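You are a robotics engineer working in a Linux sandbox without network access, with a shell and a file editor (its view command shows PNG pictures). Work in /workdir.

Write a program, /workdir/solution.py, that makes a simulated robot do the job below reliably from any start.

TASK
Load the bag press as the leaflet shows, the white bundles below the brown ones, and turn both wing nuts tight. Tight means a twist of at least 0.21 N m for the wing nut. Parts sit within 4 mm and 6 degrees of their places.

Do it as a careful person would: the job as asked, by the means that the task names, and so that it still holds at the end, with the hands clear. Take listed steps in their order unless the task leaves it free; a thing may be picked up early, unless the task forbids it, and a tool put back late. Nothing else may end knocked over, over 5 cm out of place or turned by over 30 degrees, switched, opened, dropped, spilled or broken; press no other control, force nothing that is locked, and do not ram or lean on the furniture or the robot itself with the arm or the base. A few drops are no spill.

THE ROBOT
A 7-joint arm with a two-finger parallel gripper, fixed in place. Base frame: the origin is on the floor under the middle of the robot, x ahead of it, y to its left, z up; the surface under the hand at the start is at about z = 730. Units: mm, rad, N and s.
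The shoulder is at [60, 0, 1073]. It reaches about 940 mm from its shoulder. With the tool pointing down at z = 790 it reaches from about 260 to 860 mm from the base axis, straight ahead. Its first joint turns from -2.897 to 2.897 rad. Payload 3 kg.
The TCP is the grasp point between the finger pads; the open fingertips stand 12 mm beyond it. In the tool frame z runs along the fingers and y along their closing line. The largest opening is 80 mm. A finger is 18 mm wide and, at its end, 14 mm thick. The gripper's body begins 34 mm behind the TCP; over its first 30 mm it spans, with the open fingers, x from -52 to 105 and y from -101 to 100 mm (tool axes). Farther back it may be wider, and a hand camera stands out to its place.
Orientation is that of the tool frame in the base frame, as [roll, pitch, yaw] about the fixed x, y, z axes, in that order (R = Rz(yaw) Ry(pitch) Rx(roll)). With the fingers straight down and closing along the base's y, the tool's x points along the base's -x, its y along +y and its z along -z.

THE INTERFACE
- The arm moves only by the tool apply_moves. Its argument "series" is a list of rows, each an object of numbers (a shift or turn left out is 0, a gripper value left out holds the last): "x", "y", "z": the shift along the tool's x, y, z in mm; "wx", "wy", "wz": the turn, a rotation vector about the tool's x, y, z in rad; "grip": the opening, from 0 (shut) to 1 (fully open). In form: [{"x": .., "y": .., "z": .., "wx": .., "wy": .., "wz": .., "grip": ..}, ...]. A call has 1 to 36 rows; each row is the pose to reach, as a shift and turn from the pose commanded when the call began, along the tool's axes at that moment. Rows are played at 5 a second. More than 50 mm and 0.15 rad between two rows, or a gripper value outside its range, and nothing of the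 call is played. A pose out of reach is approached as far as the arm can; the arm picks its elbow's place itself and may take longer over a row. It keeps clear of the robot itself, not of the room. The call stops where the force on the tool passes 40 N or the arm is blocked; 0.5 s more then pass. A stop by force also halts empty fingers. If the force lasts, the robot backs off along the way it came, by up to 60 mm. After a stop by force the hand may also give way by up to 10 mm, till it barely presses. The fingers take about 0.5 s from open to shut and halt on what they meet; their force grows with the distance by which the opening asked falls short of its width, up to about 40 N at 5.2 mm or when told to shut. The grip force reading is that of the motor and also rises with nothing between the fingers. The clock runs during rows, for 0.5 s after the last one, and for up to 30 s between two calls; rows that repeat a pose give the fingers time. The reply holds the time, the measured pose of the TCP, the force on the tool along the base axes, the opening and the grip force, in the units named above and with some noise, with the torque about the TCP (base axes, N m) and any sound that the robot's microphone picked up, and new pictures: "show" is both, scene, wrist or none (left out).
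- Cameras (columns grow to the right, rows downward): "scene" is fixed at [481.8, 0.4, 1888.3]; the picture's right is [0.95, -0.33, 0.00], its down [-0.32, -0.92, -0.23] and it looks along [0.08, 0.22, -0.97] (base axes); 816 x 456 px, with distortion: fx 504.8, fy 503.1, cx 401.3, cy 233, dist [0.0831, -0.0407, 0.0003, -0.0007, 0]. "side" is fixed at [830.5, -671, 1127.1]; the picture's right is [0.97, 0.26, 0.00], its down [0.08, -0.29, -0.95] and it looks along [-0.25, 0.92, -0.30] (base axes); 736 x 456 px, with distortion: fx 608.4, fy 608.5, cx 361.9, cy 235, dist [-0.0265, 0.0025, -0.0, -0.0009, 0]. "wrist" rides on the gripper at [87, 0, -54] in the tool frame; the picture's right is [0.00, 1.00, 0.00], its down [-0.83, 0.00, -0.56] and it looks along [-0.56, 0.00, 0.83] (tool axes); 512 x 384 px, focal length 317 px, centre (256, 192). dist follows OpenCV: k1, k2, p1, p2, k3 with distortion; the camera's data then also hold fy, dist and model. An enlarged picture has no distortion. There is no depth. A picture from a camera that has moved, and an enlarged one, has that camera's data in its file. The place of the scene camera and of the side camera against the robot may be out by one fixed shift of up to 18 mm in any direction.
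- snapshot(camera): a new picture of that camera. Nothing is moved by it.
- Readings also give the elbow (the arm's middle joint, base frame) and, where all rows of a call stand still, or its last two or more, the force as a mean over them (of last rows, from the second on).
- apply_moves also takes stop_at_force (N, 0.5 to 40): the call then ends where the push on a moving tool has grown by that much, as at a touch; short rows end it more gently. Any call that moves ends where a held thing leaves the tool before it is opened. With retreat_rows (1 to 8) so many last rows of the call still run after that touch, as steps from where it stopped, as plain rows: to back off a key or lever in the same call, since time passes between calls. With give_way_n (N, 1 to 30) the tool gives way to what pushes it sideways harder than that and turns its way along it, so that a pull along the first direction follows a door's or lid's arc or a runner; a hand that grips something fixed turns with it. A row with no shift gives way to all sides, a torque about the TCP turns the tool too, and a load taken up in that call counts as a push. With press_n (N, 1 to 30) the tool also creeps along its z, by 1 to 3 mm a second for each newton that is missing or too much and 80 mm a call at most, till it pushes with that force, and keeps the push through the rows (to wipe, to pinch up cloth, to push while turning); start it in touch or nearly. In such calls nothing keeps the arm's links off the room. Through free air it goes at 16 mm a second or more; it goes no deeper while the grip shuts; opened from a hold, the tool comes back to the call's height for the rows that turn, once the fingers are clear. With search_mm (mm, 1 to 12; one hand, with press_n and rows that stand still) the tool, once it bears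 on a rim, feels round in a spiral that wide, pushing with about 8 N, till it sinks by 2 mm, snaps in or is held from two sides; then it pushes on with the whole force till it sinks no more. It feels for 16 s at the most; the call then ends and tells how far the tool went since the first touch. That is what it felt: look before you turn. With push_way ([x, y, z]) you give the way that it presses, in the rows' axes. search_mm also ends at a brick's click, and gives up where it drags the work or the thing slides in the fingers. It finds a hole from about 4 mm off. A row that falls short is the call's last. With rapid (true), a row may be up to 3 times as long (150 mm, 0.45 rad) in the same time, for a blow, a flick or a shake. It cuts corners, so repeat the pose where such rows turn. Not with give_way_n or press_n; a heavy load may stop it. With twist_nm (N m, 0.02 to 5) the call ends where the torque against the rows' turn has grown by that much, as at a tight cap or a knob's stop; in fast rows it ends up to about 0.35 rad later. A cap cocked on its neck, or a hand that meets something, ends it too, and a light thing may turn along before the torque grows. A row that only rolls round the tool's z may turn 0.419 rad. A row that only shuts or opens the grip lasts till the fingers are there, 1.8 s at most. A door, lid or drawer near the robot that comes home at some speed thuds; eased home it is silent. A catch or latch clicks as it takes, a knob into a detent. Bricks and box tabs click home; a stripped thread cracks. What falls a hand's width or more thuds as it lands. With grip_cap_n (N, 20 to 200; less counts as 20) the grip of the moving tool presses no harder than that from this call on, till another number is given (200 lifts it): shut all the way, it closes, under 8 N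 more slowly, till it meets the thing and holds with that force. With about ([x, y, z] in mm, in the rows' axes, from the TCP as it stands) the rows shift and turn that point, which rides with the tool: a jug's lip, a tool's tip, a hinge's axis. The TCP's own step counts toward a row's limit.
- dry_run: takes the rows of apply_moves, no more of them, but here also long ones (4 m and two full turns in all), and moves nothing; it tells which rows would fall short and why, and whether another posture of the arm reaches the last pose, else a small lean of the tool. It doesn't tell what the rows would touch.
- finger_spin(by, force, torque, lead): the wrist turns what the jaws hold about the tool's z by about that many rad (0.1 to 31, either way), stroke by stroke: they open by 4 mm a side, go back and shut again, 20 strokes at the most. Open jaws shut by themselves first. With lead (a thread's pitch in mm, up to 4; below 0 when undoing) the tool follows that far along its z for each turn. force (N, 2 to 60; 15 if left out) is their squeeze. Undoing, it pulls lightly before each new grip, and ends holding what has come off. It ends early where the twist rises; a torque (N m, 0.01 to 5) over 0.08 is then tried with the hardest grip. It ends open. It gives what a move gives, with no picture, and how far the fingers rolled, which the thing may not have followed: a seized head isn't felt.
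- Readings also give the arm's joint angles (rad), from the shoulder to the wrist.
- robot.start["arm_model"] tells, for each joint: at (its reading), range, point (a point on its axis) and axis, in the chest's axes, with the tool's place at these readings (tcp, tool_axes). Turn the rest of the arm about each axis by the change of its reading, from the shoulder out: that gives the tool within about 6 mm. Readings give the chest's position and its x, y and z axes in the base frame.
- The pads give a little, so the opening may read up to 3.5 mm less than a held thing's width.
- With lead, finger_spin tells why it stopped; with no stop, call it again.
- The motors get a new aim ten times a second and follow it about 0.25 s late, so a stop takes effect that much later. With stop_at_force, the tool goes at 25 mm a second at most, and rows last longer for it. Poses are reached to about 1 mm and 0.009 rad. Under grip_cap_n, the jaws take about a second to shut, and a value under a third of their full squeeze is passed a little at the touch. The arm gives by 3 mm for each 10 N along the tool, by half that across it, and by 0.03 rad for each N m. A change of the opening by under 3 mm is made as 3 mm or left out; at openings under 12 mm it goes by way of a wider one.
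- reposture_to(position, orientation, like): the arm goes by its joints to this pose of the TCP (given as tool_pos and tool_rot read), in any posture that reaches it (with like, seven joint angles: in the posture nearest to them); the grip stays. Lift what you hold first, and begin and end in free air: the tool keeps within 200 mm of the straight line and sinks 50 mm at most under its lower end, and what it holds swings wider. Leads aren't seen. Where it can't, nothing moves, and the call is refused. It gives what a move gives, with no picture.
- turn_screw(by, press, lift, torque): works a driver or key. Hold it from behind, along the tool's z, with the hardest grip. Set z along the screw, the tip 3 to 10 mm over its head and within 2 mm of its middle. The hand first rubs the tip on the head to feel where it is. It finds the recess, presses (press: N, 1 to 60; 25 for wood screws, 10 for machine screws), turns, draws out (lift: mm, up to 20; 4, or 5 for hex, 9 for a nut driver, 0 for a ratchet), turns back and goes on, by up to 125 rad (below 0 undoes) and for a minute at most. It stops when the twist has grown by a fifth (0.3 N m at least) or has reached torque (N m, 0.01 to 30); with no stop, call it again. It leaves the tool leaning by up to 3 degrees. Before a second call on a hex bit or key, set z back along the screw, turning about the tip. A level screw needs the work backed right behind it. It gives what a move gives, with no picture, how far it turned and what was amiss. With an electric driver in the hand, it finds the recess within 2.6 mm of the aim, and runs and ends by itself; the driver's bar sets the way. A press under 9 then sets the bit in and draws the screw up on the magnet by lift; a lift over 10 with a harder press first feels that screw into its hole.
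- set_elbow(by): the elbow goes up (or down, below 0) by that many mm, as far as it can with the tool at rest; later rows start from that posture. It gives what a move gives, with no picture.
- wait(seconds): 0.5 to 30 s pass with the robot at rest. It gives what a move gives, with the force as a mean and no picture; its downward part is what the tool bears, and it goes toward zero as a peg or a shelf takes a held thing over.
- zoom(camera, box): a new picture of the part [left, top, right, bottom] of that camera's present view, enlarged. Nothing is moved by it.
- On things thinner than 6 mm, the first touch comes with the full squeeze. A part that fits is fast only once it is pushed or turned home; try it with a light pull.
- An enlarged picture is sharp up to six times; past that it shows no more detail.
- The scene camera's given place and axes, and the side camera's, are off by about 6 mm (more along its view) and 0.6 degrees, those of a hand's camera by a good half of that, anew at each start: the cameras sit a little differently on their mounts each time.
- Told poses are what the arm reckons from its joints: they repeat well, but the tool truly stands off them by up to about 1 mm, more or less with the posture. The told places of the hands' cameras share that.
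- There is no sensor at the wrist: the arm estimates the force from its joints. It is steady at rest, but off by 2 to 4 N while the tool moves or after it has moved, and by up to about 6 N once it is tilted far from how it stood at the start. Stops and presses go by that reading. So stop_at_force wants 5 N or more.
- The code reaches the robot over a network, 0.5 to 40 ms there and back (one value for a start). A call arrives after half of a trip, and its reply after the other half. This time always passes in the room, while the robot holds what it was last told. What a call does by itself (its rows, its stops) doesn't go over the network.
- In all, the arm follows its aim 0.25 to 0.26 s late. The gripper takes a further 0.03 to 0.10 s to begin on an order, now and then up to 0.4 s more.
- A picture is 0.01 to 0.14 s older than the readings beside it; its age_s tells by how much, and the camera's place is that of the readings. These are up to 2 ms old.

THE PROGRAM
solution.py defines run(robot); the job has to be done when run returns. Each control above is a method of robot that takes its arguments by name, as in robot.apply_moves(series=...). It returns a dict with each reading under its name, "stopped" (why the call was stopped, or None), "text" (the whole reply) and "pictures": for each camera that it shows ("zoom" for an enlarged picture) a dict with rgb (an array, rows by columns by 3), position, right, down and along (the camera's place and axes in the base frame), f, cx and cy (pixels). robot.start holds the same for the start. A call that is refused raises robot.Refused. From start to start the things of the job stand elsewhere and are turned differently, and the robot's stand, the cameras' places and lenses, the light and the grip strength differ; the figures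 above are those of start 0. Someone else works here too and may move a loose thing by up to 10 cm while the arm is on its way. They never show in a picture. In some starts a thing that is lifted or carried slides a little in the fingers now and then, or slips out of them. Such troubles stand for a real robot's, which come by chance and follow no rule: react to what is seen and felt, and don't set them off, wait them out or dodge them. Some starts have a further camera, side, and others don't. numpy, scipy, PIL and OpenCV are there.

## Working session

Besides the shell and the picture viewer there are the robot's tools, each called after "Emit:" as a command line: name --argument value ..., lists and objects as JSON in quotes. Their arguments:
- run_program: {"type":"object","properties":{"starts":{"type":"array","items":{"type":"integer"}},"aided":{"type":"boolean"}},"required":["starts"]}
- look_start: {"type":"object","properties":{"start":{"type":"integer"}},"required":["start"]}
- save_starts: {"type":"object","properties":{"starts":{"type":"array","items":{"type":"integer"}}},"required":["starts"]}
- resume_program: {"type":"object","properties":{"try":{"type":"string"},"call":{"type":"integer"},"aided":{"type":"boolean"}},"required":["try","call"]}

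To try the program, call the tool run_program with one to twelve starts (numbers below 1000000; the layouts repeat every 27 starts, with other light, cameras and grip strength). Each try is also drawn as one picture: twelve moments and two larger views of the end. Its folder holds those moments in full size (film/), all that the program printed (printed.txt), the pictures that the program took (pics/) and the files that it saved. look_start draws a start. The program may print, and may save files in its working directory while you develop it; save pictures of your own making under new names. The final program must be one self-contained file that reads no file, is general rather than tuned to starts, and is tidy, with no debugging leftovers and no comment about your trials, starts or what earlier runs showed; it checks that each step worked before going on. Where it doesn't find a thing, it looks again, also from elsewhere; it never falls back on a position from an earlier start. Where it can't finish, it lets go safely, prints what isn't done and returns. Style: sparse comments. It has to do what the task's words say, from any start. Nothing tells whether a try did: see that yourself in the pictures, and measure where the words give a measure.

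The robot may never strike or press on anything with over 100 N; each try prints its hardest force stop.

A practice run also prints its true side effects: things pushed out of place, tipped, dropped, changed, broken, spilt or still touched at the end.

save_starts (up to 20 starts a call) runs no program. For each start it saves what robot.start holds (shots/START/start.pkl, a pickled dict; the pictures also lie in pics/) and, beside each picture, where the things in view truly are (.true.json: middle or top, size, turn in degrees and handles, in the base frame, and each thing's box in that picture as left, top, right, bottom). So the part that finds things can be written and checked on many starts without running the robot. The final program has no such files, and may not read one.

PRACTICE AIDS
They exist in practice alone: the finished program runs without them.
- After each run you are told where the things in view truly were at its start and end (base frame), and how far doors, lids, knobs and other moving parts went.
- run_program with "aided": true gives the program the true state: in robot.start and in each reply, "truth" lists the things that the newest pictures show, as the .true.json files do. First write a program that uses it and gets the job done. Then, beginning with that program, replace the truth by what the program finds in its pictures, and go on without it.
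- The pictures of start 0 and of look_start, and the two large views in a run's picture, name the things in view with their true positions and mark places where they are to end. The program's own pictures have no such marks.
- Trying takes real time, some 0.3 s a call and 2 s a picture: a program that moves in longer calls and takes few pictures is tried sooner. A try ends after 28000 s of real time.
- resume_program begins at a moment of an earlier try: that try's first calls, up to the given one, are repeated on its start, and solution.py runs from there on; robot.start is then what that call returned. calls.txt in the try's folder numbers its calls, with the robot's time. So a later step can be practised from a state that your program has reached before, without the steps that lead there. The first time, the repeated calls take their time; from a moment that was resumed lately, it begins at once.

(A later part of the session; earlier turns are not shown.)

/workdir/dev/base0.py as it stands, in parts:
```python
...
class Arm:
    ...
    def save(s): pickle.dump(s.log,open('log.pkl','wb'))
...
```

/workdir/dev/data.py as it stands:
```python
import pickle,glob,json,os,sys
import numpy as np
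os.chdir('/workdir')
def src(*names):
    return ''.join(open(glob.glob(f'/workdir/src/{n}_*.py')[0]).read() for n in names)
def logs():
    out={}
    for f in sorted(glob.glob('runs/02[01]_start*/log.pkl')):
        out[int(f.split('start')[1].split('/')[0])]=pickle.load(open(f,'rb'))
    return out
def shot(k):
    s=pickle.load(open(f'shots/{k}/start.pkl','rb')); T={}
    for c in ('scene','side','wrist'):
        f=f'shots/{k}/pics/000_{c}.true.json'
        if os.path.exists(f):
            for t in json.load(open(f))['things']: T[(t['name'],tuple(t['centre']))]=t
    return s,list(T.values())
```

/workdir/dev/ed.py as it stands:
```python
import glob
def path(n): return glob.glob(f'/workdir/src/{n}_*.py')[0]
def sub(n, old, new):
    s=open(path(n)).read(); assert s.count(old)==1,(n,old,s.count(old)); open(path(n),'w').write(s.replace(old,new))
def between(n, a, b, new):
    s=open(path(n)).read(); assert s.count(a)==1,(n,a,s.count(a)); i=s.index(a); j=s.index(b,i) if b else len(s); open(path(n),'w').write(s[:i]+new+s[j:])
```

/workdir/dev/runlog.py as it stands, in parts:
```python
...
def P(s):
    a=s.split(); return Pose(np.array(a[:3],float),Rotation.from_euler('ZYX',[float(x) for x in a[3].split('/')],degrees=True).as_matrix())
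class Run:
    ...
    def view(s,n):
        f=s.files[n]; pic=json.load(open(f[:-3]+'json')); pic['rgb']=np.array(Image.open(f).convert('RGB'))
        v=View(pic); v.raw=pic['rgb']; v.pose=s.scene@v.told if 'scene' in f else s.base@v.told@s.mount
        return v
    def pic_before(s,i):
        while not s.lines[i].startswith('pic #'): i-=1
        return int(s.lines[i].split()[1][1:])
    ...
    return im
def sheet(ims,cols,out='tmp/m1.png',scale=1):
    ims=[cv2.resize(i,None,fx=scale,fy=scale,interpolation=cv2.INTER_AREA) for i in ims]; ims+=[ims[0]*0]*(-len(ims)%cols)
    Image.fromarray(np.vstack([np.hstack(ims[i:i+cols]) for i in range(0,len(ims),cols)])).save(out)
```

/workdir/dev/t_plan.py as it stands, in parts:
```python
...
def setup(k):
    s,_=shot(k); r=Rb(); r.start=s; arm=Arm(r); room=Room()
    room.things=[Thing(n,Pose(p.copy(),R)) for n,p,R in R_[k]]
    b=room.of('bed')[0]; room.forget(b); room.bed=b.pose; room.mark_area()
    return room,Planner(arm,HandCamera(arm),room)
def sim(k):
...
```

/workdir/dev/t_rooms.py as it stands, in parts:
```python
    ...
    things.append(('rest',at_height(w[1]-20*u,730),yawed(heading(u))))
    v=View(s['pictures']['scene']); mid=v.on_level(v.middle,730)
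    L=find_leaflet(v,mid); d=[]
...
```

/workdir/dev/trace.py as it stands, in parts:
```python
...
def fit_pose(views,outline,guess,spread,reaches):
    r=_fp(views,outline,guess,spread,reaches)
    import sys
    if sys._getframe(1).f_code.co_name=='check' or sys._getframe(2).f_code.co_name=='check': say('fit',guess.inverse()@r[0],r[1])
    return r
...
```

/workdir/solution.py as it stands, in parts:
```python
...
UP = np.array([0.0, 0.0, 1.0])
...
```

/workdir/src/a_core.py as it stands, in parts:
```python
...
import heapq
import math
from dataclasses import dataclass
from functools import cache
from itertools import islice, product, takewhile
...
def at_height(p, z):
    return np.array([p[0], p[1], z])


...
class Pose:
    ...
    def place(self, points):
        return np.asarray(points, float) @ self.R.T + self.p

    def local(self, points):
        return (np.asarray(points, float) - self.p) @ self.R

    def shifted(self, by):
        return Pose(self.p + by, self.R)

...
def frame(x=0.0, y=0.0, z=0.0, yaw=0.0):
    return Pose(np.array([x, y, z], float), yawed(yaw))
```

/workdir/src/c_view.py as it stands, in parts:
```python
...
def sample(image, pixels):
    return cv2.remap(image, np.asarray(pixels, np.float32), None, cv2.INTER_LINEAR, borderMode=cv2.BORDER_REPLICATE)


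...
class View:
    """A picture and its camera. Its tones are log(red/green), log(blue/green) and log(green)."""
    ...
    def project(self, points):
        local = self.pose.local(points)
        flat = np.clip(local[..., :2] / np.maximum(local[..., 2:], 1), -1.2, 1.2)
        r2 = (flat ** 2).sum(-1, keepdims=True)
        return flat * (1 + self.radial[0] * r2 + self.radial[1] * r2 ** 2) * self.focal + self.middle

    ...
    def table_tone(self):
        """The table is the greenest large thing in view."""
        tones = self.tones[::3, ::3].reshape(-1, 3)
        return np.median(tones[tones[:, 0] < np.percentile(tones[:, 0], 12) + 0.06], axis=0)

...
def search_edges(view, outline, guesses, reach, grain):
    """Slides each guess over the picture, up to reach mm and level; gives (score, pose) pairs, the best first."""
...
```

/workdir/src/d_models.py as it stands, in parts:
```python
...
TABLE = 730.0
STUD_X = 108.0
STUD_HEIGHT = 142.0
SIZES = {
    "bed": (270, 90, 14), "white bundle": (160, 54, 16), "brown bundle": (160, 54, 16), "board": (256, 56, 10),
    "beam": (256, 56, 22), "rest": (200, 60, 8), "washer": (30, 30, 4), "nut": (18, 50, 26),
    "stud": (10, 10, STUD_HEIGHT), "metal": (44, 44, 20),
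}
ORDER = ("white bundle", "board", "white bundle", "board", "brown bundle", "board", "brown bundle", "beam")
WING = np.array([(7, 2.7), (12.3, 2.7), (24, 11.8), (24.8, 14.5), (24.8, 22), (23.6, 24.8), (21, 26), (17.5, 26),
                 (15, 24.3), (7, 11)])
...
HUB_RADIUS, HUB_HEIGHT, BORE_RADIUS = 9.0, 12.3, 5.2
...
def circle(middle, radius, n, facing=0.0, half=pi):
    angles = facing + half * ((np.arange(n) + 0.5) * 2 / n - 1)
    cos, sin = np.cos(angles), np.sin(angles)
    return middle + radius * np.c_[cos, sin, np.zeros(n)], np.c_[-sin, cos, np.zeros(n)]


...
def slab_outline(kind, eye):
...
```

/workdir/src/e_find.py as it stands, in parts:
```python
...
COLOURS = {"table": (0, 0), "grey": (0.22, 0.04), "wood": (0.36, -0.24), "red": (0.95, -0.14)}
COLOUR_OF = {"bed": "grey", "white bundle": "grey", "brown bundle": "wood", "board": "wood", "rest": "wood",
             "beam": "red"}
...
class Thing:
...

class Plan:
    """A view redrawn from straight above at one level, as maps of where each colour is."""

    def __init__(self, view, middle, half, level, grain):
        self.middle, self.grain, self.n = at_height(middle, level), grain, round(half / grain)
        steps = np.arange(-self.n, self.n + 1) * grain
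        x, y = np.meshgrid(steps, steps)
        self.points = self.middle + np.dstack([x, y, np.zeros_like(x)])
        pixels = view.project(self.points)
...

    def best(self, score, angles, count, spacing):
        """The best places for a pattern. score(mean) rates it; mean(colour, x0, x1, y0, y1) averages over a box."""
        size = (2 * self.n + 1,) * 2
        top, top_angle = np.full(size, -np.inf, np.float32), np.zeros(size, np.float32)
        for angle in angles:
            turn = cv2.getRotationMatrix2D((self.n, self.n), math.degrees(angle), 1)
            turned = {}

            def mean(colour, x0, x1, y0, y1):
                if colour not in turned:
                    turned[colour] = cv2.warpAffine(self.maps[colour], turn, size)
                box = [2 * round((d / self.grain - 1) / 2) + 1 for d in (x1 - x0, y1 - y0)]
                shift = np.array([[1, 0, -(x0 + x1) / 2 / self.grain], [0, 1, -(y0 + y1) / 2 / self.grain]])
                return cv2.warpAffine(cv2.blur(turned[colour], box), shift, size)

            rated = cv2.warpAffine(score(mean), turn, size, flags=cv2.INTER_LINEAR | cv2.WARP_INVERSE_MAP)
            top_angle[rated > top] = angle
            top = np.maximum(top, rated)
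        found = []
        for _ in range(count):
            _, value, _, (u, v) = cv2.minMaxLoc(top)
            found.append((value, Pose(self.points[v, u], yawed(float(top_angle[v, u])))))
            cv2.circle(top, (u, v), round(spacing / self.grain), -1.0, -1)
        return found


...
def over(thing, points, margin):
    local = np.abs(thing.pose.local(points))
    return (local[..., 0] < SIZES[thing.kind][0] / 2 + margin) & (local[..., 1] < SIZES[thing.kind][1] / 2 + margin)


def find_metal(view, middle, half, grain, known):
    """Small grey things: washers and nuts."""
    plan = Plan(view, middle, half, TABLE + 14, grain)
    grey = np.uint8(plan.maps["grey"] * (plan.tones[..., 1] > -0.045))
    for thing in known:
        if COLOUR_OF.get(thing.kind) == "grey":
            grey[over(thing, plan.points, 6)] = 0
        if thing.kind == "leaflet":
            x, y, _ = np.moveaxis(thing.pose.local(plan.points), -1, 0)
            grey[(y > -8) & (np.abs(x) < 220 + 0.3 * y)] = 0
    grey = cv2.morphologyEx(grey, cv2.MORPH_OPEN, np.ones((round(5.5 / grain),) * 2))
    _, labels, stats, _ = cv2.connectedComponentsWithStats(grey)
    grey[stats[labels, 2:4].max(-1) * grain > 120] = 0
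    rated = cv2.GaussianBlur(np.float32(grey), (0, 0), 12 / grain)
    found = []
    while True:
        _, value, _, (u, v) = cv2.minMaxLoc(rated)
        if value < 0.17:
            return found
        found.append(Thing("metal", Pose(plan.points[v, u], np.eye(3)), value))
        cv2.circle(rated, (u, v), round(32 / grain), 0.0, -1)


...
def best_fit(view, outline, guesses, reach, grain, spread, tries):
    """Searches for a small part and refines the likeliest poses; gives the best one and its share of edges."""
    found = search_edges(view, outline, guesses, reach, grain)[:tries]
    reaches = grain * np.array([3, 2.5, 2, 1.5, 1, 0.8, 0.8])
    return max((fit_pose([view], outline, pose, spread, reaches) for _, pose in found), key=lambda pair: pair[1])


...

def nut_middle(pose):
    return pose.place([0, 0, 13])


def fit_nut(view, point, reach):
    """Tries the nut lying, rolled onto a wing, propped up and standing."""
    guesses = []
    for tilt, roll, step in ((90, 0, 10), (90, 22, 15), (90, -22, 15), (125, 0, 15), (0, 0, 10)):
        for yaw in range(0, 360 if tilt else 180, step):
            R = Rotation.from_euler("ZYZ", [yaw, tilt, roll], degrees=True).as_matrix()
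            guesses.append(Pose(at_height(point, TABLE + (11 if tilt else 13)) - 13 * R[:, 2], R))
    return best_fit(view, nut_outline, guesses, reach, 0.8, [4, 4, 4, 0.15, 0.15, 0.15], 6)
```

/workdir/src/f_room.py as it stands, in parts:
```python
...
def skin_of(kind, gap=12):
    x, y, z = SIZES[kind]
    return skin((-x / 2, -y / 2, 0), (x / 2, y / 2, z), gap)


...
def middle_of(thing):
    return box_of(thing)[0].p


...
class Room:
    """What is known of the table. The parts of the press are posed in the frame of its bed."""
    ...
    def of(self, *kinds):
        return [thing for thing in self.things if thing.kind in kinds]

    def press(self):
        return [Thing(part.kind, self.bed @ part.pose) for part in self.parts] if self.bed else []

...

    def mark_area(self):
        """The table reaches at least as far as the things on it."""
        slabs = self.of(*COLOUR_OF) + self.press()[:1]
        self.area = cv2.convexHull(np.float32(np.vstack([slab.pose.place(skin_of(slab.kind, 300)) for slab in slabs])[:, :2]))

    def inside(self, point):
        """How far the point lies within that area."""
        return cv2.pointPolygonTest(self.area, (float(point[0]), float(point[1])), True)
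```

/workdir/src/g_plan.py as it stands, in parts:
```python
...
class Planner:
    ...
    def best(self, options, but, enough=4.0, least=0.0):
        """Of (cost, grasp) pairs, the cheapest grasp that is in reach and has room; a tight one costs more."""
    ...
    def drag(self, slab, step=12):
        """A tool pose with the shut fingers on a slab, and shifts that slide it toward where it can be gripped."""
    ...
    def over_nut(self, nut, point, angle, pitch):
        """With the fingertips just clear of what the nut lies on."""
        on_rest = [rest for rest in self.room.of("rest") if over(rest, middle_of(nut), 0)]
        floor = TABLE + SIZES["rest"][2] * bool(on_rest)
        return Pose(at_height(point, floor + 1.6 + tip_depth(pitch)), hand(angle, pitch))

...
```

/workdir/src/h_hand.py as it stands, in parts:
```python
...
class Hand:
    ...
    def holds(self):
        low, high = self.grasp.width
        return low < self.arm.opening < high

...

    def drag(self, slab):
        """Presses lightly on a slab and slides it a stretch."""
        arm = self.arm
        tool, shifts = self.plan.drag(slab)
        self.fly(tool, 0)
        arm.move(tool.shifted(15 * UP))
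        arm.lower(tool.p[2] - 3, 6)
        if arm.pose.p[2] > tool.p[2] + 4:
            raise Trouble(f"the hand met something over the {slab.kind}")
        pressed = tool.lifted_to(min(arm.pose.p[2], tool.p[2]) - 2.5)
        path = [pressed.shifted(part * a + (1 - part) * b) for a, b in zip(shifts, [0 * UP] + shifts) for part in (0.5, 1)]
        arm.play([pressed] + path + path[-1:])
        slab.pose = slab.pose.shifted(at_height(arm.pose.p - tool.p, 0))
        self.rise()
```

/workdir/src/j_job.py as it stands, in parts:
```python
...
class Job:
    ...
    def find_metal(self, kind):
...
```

View /workdir/tmp/m2.png

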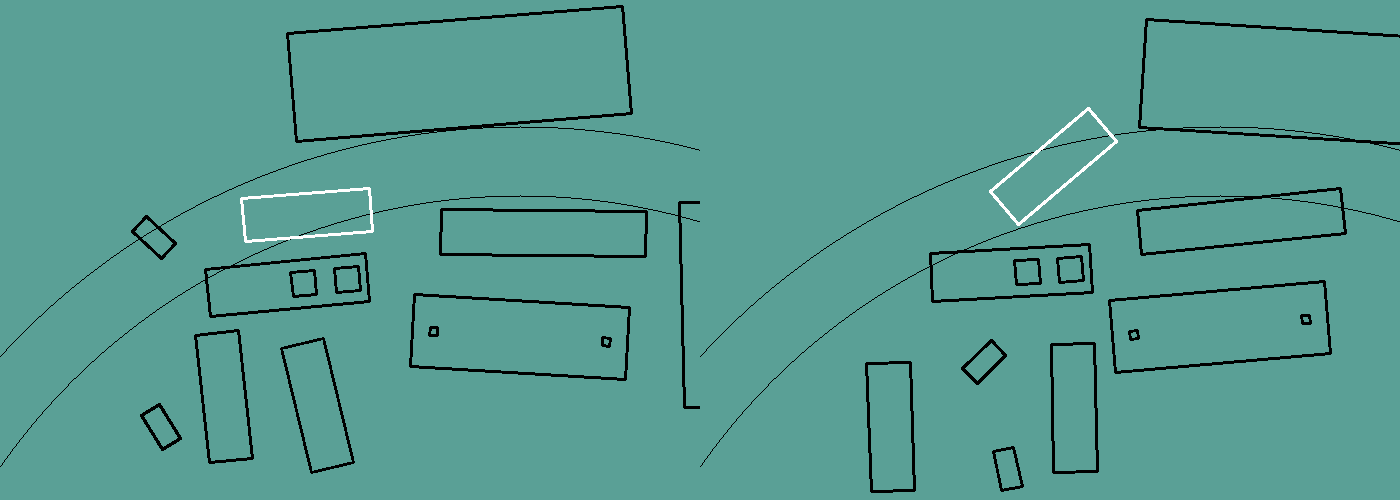

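```bash
cd /workdir; cat > dev/t_p5.py <<'E'
__name__='x'; exec(open('/workdir/dev/t_plan.py').read())
old=Room.inside
for extra in (40,70,100):
    Room.inside=lambda s,p:min(old(s,p)+extra,30)
    print(extra); sim(12)
E
timeout 560 python3 dev/t_p5.py
```

```text
40
12 2s FAIL white bundle bea:24/0 raise35 raise42
70
12 5s whi:110/35 whi:157/35 whi:80/25 bea:24/0 raise35 raise42
100
12 6s whi:110/35 whi:160/35 whi:86/25 bea:24/0 raise35 raise42
```

```bash
cd /workdir; cat > dev/t_stack.py <<'E'
__name__='x'; exec(open('/workdir/dev/t_plan.py').read())
from PIL import Image
ims=[]
for k in range(27):
    s,T=shot(k); v=View(s['pictures']['scene']); room,plan=setup(k); L=room.of('leaflet')[0].pose
    x,y=np.meshgrid(np.arange(-900,420,4.5),np.arange(330,-560,-4.5))
    im=sample(np.float32(s['pictures']['scene']['rgb']),v.project(L.place(np.dstack([x,y,0*x])))).clip(0,255).astype(np.uint8)
    for n in room.of('nut'):
        q=L.local(n.pose.p); cv2.circle(im,(int((q[0]+900)/4.5),int((330-q[1])/4.5)),24,(255,0,255),1)
    cv2.putText(im,str(k),(250,190),0,.6,(255,0,0),2); ims.append(im)
ims+=[ims[0]*0]*3
Image.fromarray(np.vstack([np.hstack(ims[i:i+6]) for i in range(0,30,6)])).save('tmp/m1.png')
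E
python3 dev/t_stack.py
```

```text
(no output)
```

View /workdir/tmp/m1.png

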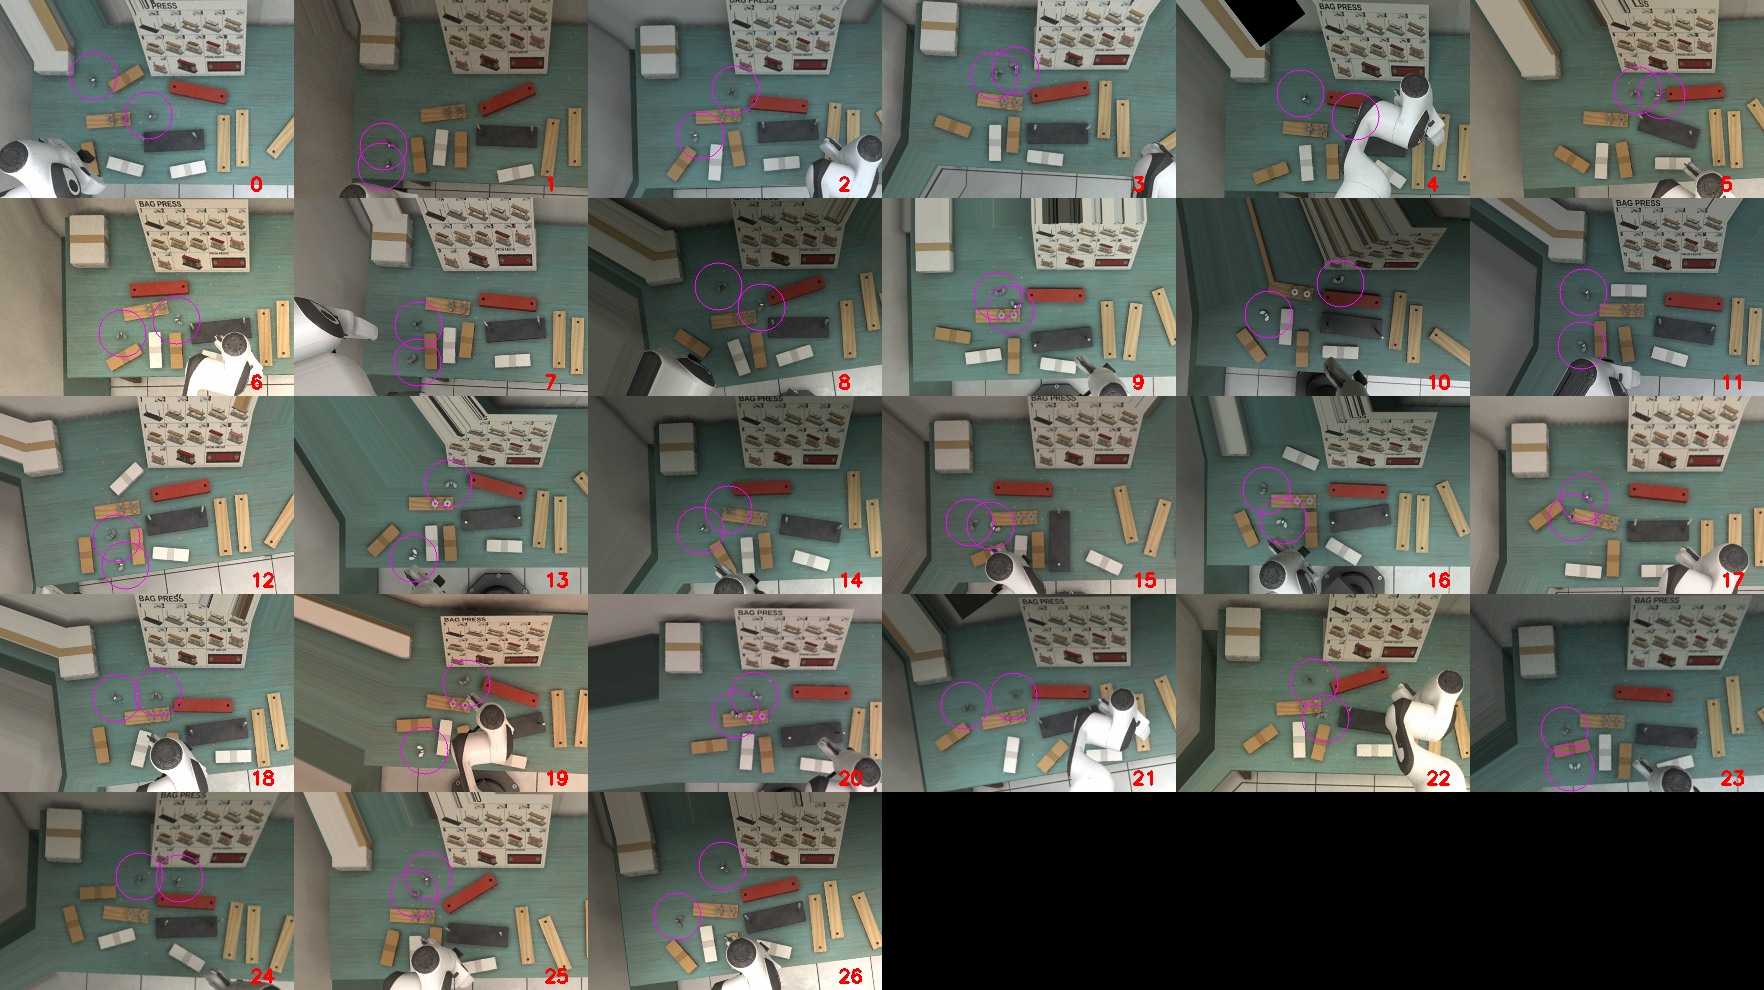

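```bash
cd /workdir; cp -r src tmp/src_023; cat > tmp/e.py <<'E'
exec(open('/workdir/dev/ed.py').read())
sub('a','import math\n','import math\nfrom contextlib import suppress\n')
# ---- finding
between('e','class Plan:','    def best(self, score','''def colours_of(tones):
    """The nearest of the colours, for tones taken against the table's."""
    nearest = np.argmin([np.linalg.norm(tones[..., :2] - tone, axis=-1) for tone in COLOURS.values()], axis=0)
    return {name: nearest == i for i, name in enumerate(COLOURS)}


class Plan:
    """A view redrawn from straight above at one level, as maps of where each colour is."""

    def __init__(self, view, middle, half, level, grain):
        self.middle, self.grain, self.n = at_height(middle, level), grain, round(half / grain)
        steps = np.arange(-self.n, self.n + 1) * grain
        x, y = np.meshgrid(steps, steps)
        self.points = self.middle + np.dstack([x, y, np.zeros_like(x)])
        pixels = view.project(self.points)
        self.tones = sample(view.tones, pixels) - view.table_tone()
        self.seen = view.holds(pixels)
        self.maps = {name: np.float32(mask & self.seen) for name, mask in colours_of(self.tones).items()}

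    def depth(self, mask):
        """How far each point lies within the mask."""
        return cv2.distanceTransform(np.uint8(mask), cv2.DIST_L2, 5) * self.grain

''')
sub('e','''def find_metal(view, middle, half, grain, known):
    """Small grey things: washers and nuts."""
    plan = Plan(view, middle, half, TABLE + 14, grain)''','''def find_metal(view, middle, half, grain, known, base=TABLE):
    """Small grey things: washers and nuts."""
    plan = Plan(view, middle, half, base + 14, grain)''')
sub('e','Thing("metal", Pose(plan.points[v, u], np.eye(3)), value)','Thing("metal", frame(*plan.points[v, u, :2], base), value)')
sub('e','''def nut_middle(pose):
    return pose.place([0, 0, 13])


def fit_nut(view, point, reach):
    """Tries the nut lying, rolled onto a wing, propped up and standing."""
    guesses = []
    for tilt, roll, step in ((90, 0, 10), (90, 22, 15), (90, -22, 15), (125, 0, 15), (0, 0, 10)):
        for yaw in range(0, 360 if tilt else 180, step):
            R = Rotation.from_euler("ZYZ", [yaw, tilt, roll], degrees=True).as_matrix()
            guesses.append(Pose(at_height(point, TABLE + (11 if tilt else 13)) - 13 * R[:, 2], R))
    return best_fit(view, nut_outline, guesses, reach, 0.8, [4, 4, 4, 0.15, 0.15, 0.15], 6)
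''','''def fit_nut(view, point, reach, base):
    """Tries the nut lying, rolled onto a wing, leaning on both wings and standing."""
    guesses = []
    for tilt, roll, step in ((88, 0, 10), (88, 22, 15), (88, -22, 15), (117, 0, 15), (0, 0, 10)):
        for yaw in range(0, 360 if tilt else 180, step):
            R = Rotation.from_euler("ZYZ", [yaw, tilt, roll], degrees=True).as_matrix()
            guesses.append(Pose(at_height(point, base + (10 if tilt else 13)) - 13 * R[:, 2], R))
    return best_fit(view, nut_outline, guesses, reach, 0.8, [4, 4, 4, 0.15, 0.15, 0.15], 6)


def greyness(view, thing, table_tone):
    """The share of a washer or a nut's hub that has the colour of metal."""
    ring, _ = circle(4 * UP, 10, 24) if thing.kind == "washer" else circle(6 * UP, 7, 24)
    tones = sample(view.tones, view.project(thing.pose.place(ring))[None]) - table_tone
    return colours_of(tones)["grey"].mean()


def underside(thing):
    """The height of its lowest point."""
    if thing.kind == "washer":
        return thing.pose.place(circle(0 * UP, 15, 16)[0])[:, 2].min()
    hub = [circle(z * UP, HUB_RADIUS, 24)[0] for z in (0, HUB_HEIGHT)]
    wings = [np.c_[np.full(len(WING), x), WING * [side, 1]] for x, side in product((-1.6, 1.6), (-1, 1))]
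    return thing.pose.place(np.vstack(hub + wings))[:, 2].min()
''')
# ---- room
between('f','    def mark_area(self):','    def inside(self','''    def floors(self, point):
        """The heights at which a small thing may lie here."""
        floors = [TABLE]
        for thing in self.of(*COLOUR_OF) + self.press():
            if thing.kind in COLOUR_OF and over(thing, point, 3):
                floors.append(thing.pose.p[2] + SIZES[thing.kind][2] + RIB_HEIGHT * (thing.kind == "rest"))
        return floors

    def mark_area(self, plan):
        """The table is free between the things on it, and beyond them as far as it is seen to be bare."""
        slabs = self.of(*COLOUR_OF) + self.press()[:1]
        corners = np.vstack([slab.pose.place(skin_of(slab.kind, 300)) for slab in slabs])
        hull = np.zeros(plan.seen.shape, np.uint8)
        cv2.fillConvexPoly(hull, cv2.convexHull(np.int32((corners - plan.points[0, 0])[:, :2] / plan.grain)), 1)
        beyond = plan.depth(1 - hull)
        bare = (cv2.blur(plan.maps["table"], (11, 11)) > 0.4) | (beyond < 20)
        area = np.uint8(hull | (beyond < 130) & (plan.depth(bare) > 80))
        outline = max(cv2.findContours(area, cv2.RETR_EXTERNAL, cv2.CHAIN_APPROX_SIMPLE)[0], key=cv2.contourArea)
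        self.area = np.float32(outline * plan.grain + plan.points[0, 0, :2])

''')
sub('d','STUD_HEIGHT = 142.0\n','STUD_HEIGHT = 142.0\nRIB_HEIGHT = 8.0\n')
sub('g','''        on_rest = [rest for rest in self.room.of("rest") if over(rest, middle_of(nut), 0)]
        floor = TABLE + SIZES["rest"][2] * bool(on_rest)
''','''        floor = underside(nut) if underside(nut) > TABLE + 5 else TABLE
''')
# ---- hand
sub('h','''    def drag(self, slab):
        """Presses lightly on a slab and slides it a stretch."""
        arm = self.arm
        tool, shifts = self.plan.drag(slab)
''','''    def drag(self, slab, tool, shifts):
        """Presses lightly on a slab and slides it a stretch."""
        arm = self.arm
''')
sub('h','''        path = [pressed.shifted(part * a + (1 - part) * b) for a, b in zip(shifts, [0 * UP] + shifts) for part in (0.5, 1)]
''','''        path = [pressed.shifted(shift) for a, b in zip([0 * UP] + shifts, shifts) for shift in ((a + b) / 2, b)]
''')
E
python3 tmp/e.py
sed -i "s/room.mark_area()/room.mark_area(Plan(View(s['pictures']['scene']),room.bed.p,1000,TABLE,4))/" dev/t_plan.py
cat > dev/t_area.py <<'E'
__name__='x'; exec(open('/workdir/dev/t_plan.py').read())
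from PIL import Image
ims=[]
for k in (0,1,3,8,10,12,13,16,19,23,24,26):
    s,T=shot(k); v=View(s['pictures']['scene']); room,plan=setup(k); im=np.array(s['pictures']['scene']['rgb']).copy()
    cv2.polylines(im,[np.int32(v.project(np.c_[room.area[:,0],np.full(len(room.area),TABLE)]))],True,(255,0,255),2); ims.append(cv2.resize(im,None,fx=.55,fy=.55,interpolation=cv2.INTER_AREA))
Image.fromarray(np.vstack([np.hstack(ims[i:i+4]) for i in range(0,12,4)])).save('tmp/m1.png')
E
python3 dev/t_area.py; python3 dev/t_plan.py 12
```

```text
12 2s FAIL white bundle bea:24/0 raise35 raise42
```

View /workdir/tmp/m1.png

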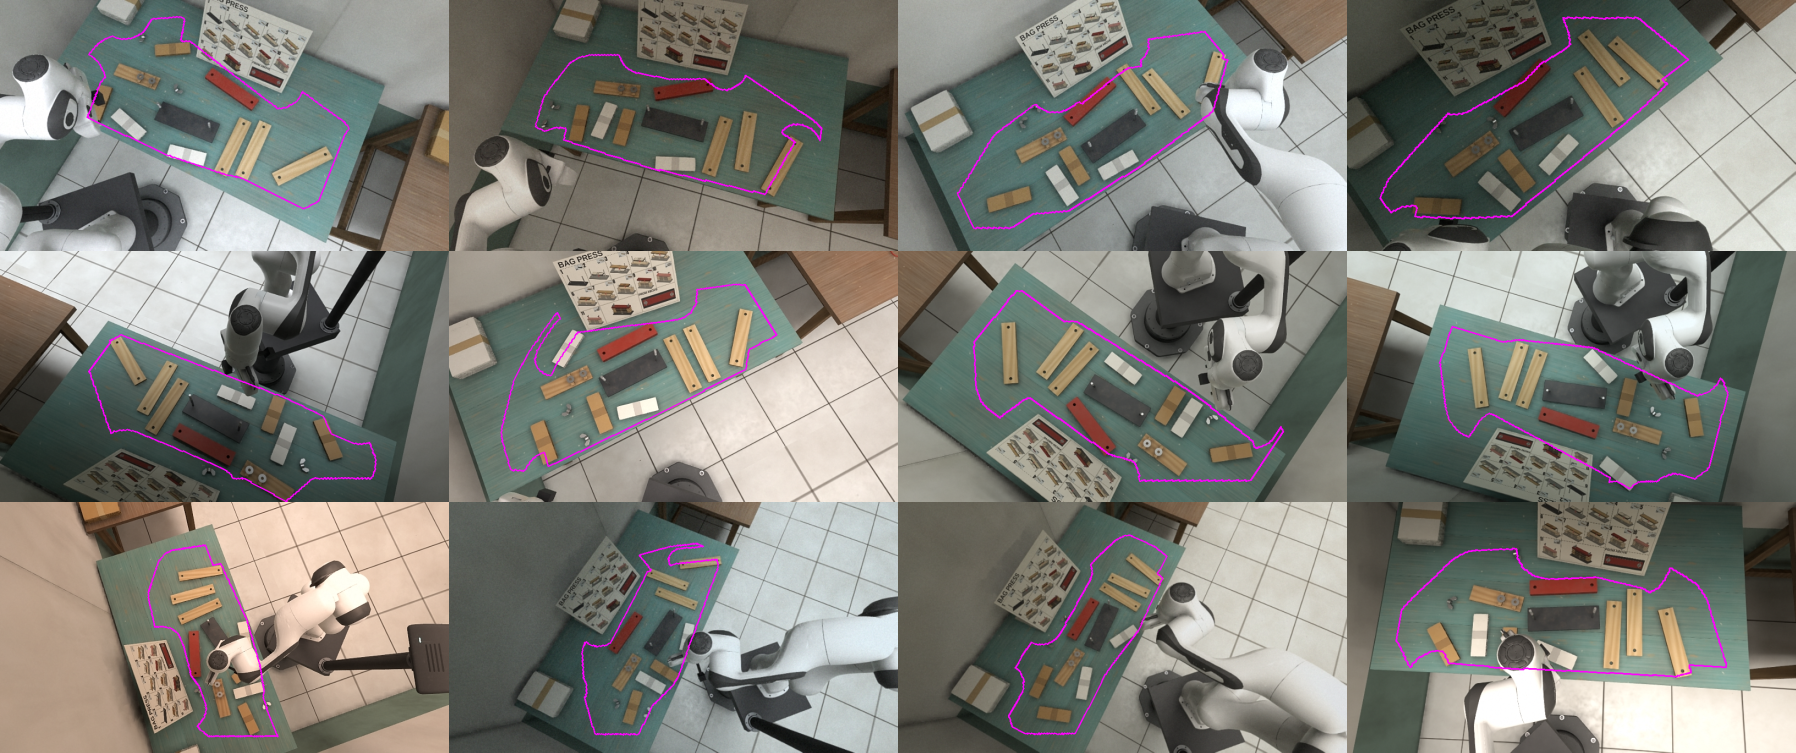

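```bash
cd /workdir; sed -i 's/| (beyond < 20)/| (beyond < 45)/' src/f_room.py; python3 dev/t_plan.py 12
cat > dev/t_top.py <<'E'
exec(open('/workdir/dev/runlog.py').read())
def outline_of(kind): return lambda e:slab_outline(kind,e)
def cross(kind):
    def o(eye):
        p,t=slab_outline(kind,eye); m=np.abs(t[:,0])<.999
        return p[m],t[m]
    return o
def look(v,kind,expected):
    guesses=[expected@frame(yaw=radians(t)) for t in range(-30,31,2)]
    _,pose=search_edges(v,outline_of(kind),guesses,30,1.2)[0]
    pose,share=fit_pose([v],outline_of(kind),pose,[4,4,1,0,0,.03],[3,2,1.5,1.2])
    return share,fit_pose([v],cross(kind),pose,[.1,0,0,0,0,0],[1.2])[1]
res={}
for k in range(1,9):
    r=Run('023_start%d'%k); n=0
    for i,l in enumerate(r.lines):
        if l.startswith('= top_slab'):
            j=max(j for j in range(i) if r.lines[j].startswith('= find_studs')  or r.lines[j].startswith('= adjust'))
            bed=P(re.findall(r'<([^>]*)>',r.lines[j].split('->')[1])[0]); v=r.view(r.pic_before(i))
            z=14+sum(SIZES[x][2] for x in ORDER[:n])
            res.setdefault(ORDER[n]+'+',[]).append(look(v,ORDER[n],bed@frame(z=z)))
            if n<7: res.setdefault(ORDER[n+1]+'-',[]).append(look(v,ORDER[n+1],bed@frame(z=z+SIZES[ORDER[n]][2])))
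            n+=1
for k in sorted(res): a=np.array(res[k]); print(k,len(a),a.min(0),a.max(0))
E
python3 dev/t_top.py; for k in 2 4 8; do dev/lg 023_start$k . 190 | awk '/> start_nut/{p=1} p' | grep -E -B2 -A4 '= roll 4.9' | grep -E 'hold_over|lower|roll|nut_on' | cut -c1-130; done
```

```text
12 7s whi:110/35 whi:160/35 whi:86/25 bea:24/0 raise35 raise42
beam+ 5 [0.82 0.65] [0.88 0.75]
beam- 7 [0.33 0.31] [0.58 0.4 ]
board+ 24 [0.83 0.65] [0.94 0.87]
board- 24 [0.17 0.19] [0.52 0.43]
brown bundle+ 15 [0.71 0.68] [0.85 0.8 ]
brown bundle- 16 [0.25 0.05] [0.4 0.3]
white bundle+ 16 [0.74 0.67] [0.88 0.87]
white bundle- 8 [0.27 0.02] [0.36 0.21]
< hold_over <538.0 393.0 891.2 h37.0/0.0>
= lower 887.15 7 -> True <538.4 393.0 887.4 h37.2/-0.3> F [-3.4, -0.2, -0.6] T 0.15 op 49.20 
= roll 4.90 0 0.25 -> True <538.3 393.2 885.0 h116.5/0.0> F [-4.5, -1.7, 4.3] T -0.04 op 49.20 
= nut_on -1 5.33 864.07 -> nut<539.1 392.5 866.2 116.9/0.3/0.1>0.45
< hold_over <382.0 541.1 891.0 h56.9/0.0>
= lower 887.02 7 -> True <381.4 541.1 887.3 h56.8/0.0> F [-4.2, -1.2, 0.3] T 0.15 op 49.90 
= roll 4.90 0 0.25 -> True <380.9 541.2 884.1 h135.9/-0.0> F [-7.6, -2.7, 4.6] T 0.01 op 49.70 
= nut_on 1 5.68 864.07 -> nut<381.8 540.6 865.5 135.9/0.1/-0.0>0.44
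< hold_over <447.0 295.1 890.9 h35.0/-0.0>
= lower 886.90 7 -> False <447.1 295.3 887.4 h35.0/0.0> F [2.3, -0.3, 1.0] T 0.03 op 49.20 2: the force on the tool chang
= roll 4.90 0 0.25 -> True <447.4 295.3 885.9 h113.8/0.5> F [1.3, -1.6, 5.2] T 0.10 op 49.20 
= nut_on -1 5.29 864.07 -> nut<447.3 294.9 867.5 114.2/1.0/0.1>0.53
< hold_over <293.4 447.1 891.1 h60.0/0.0>
= lower 887.06 7 -> False <294.3 447.3 888.1 h59.7/-0.0> F [0.9, -1.1, 2.2] T 0.05 op 49.50 2: the force on the tool chang
= roll 4.90 0 0.25 -> True <295.5 447.4 886.4 h138.4/0.4> F [3.3, 1.6, 3.7] T 0.09 op 49.20 
= nut_on 1 5.73 864.07 -> nut<294.8 448.0 866.0 139.0/0.4/-0.1>0.48
< hold_over <468.1 258.9 891.4 h30.1/-0.0>
= lower 887.35 7 -> False <468.3 259.2 888.1 h30.0/0.1> F [0.5, -0.7, 3.1] T 0.33 op 49.30 2: the force on the tool chang
= roll 4.90 0 0.25 -> True <468.7 259.4 886.9 h109.1/0.1> F [-0.1, -0.3, 5.9] T 0.35 op 49.30 
= nut_on -1 5.21 863.97 -> nut<468.8 258.5 867.7 109.5/1.1/-0.1>0.54
```

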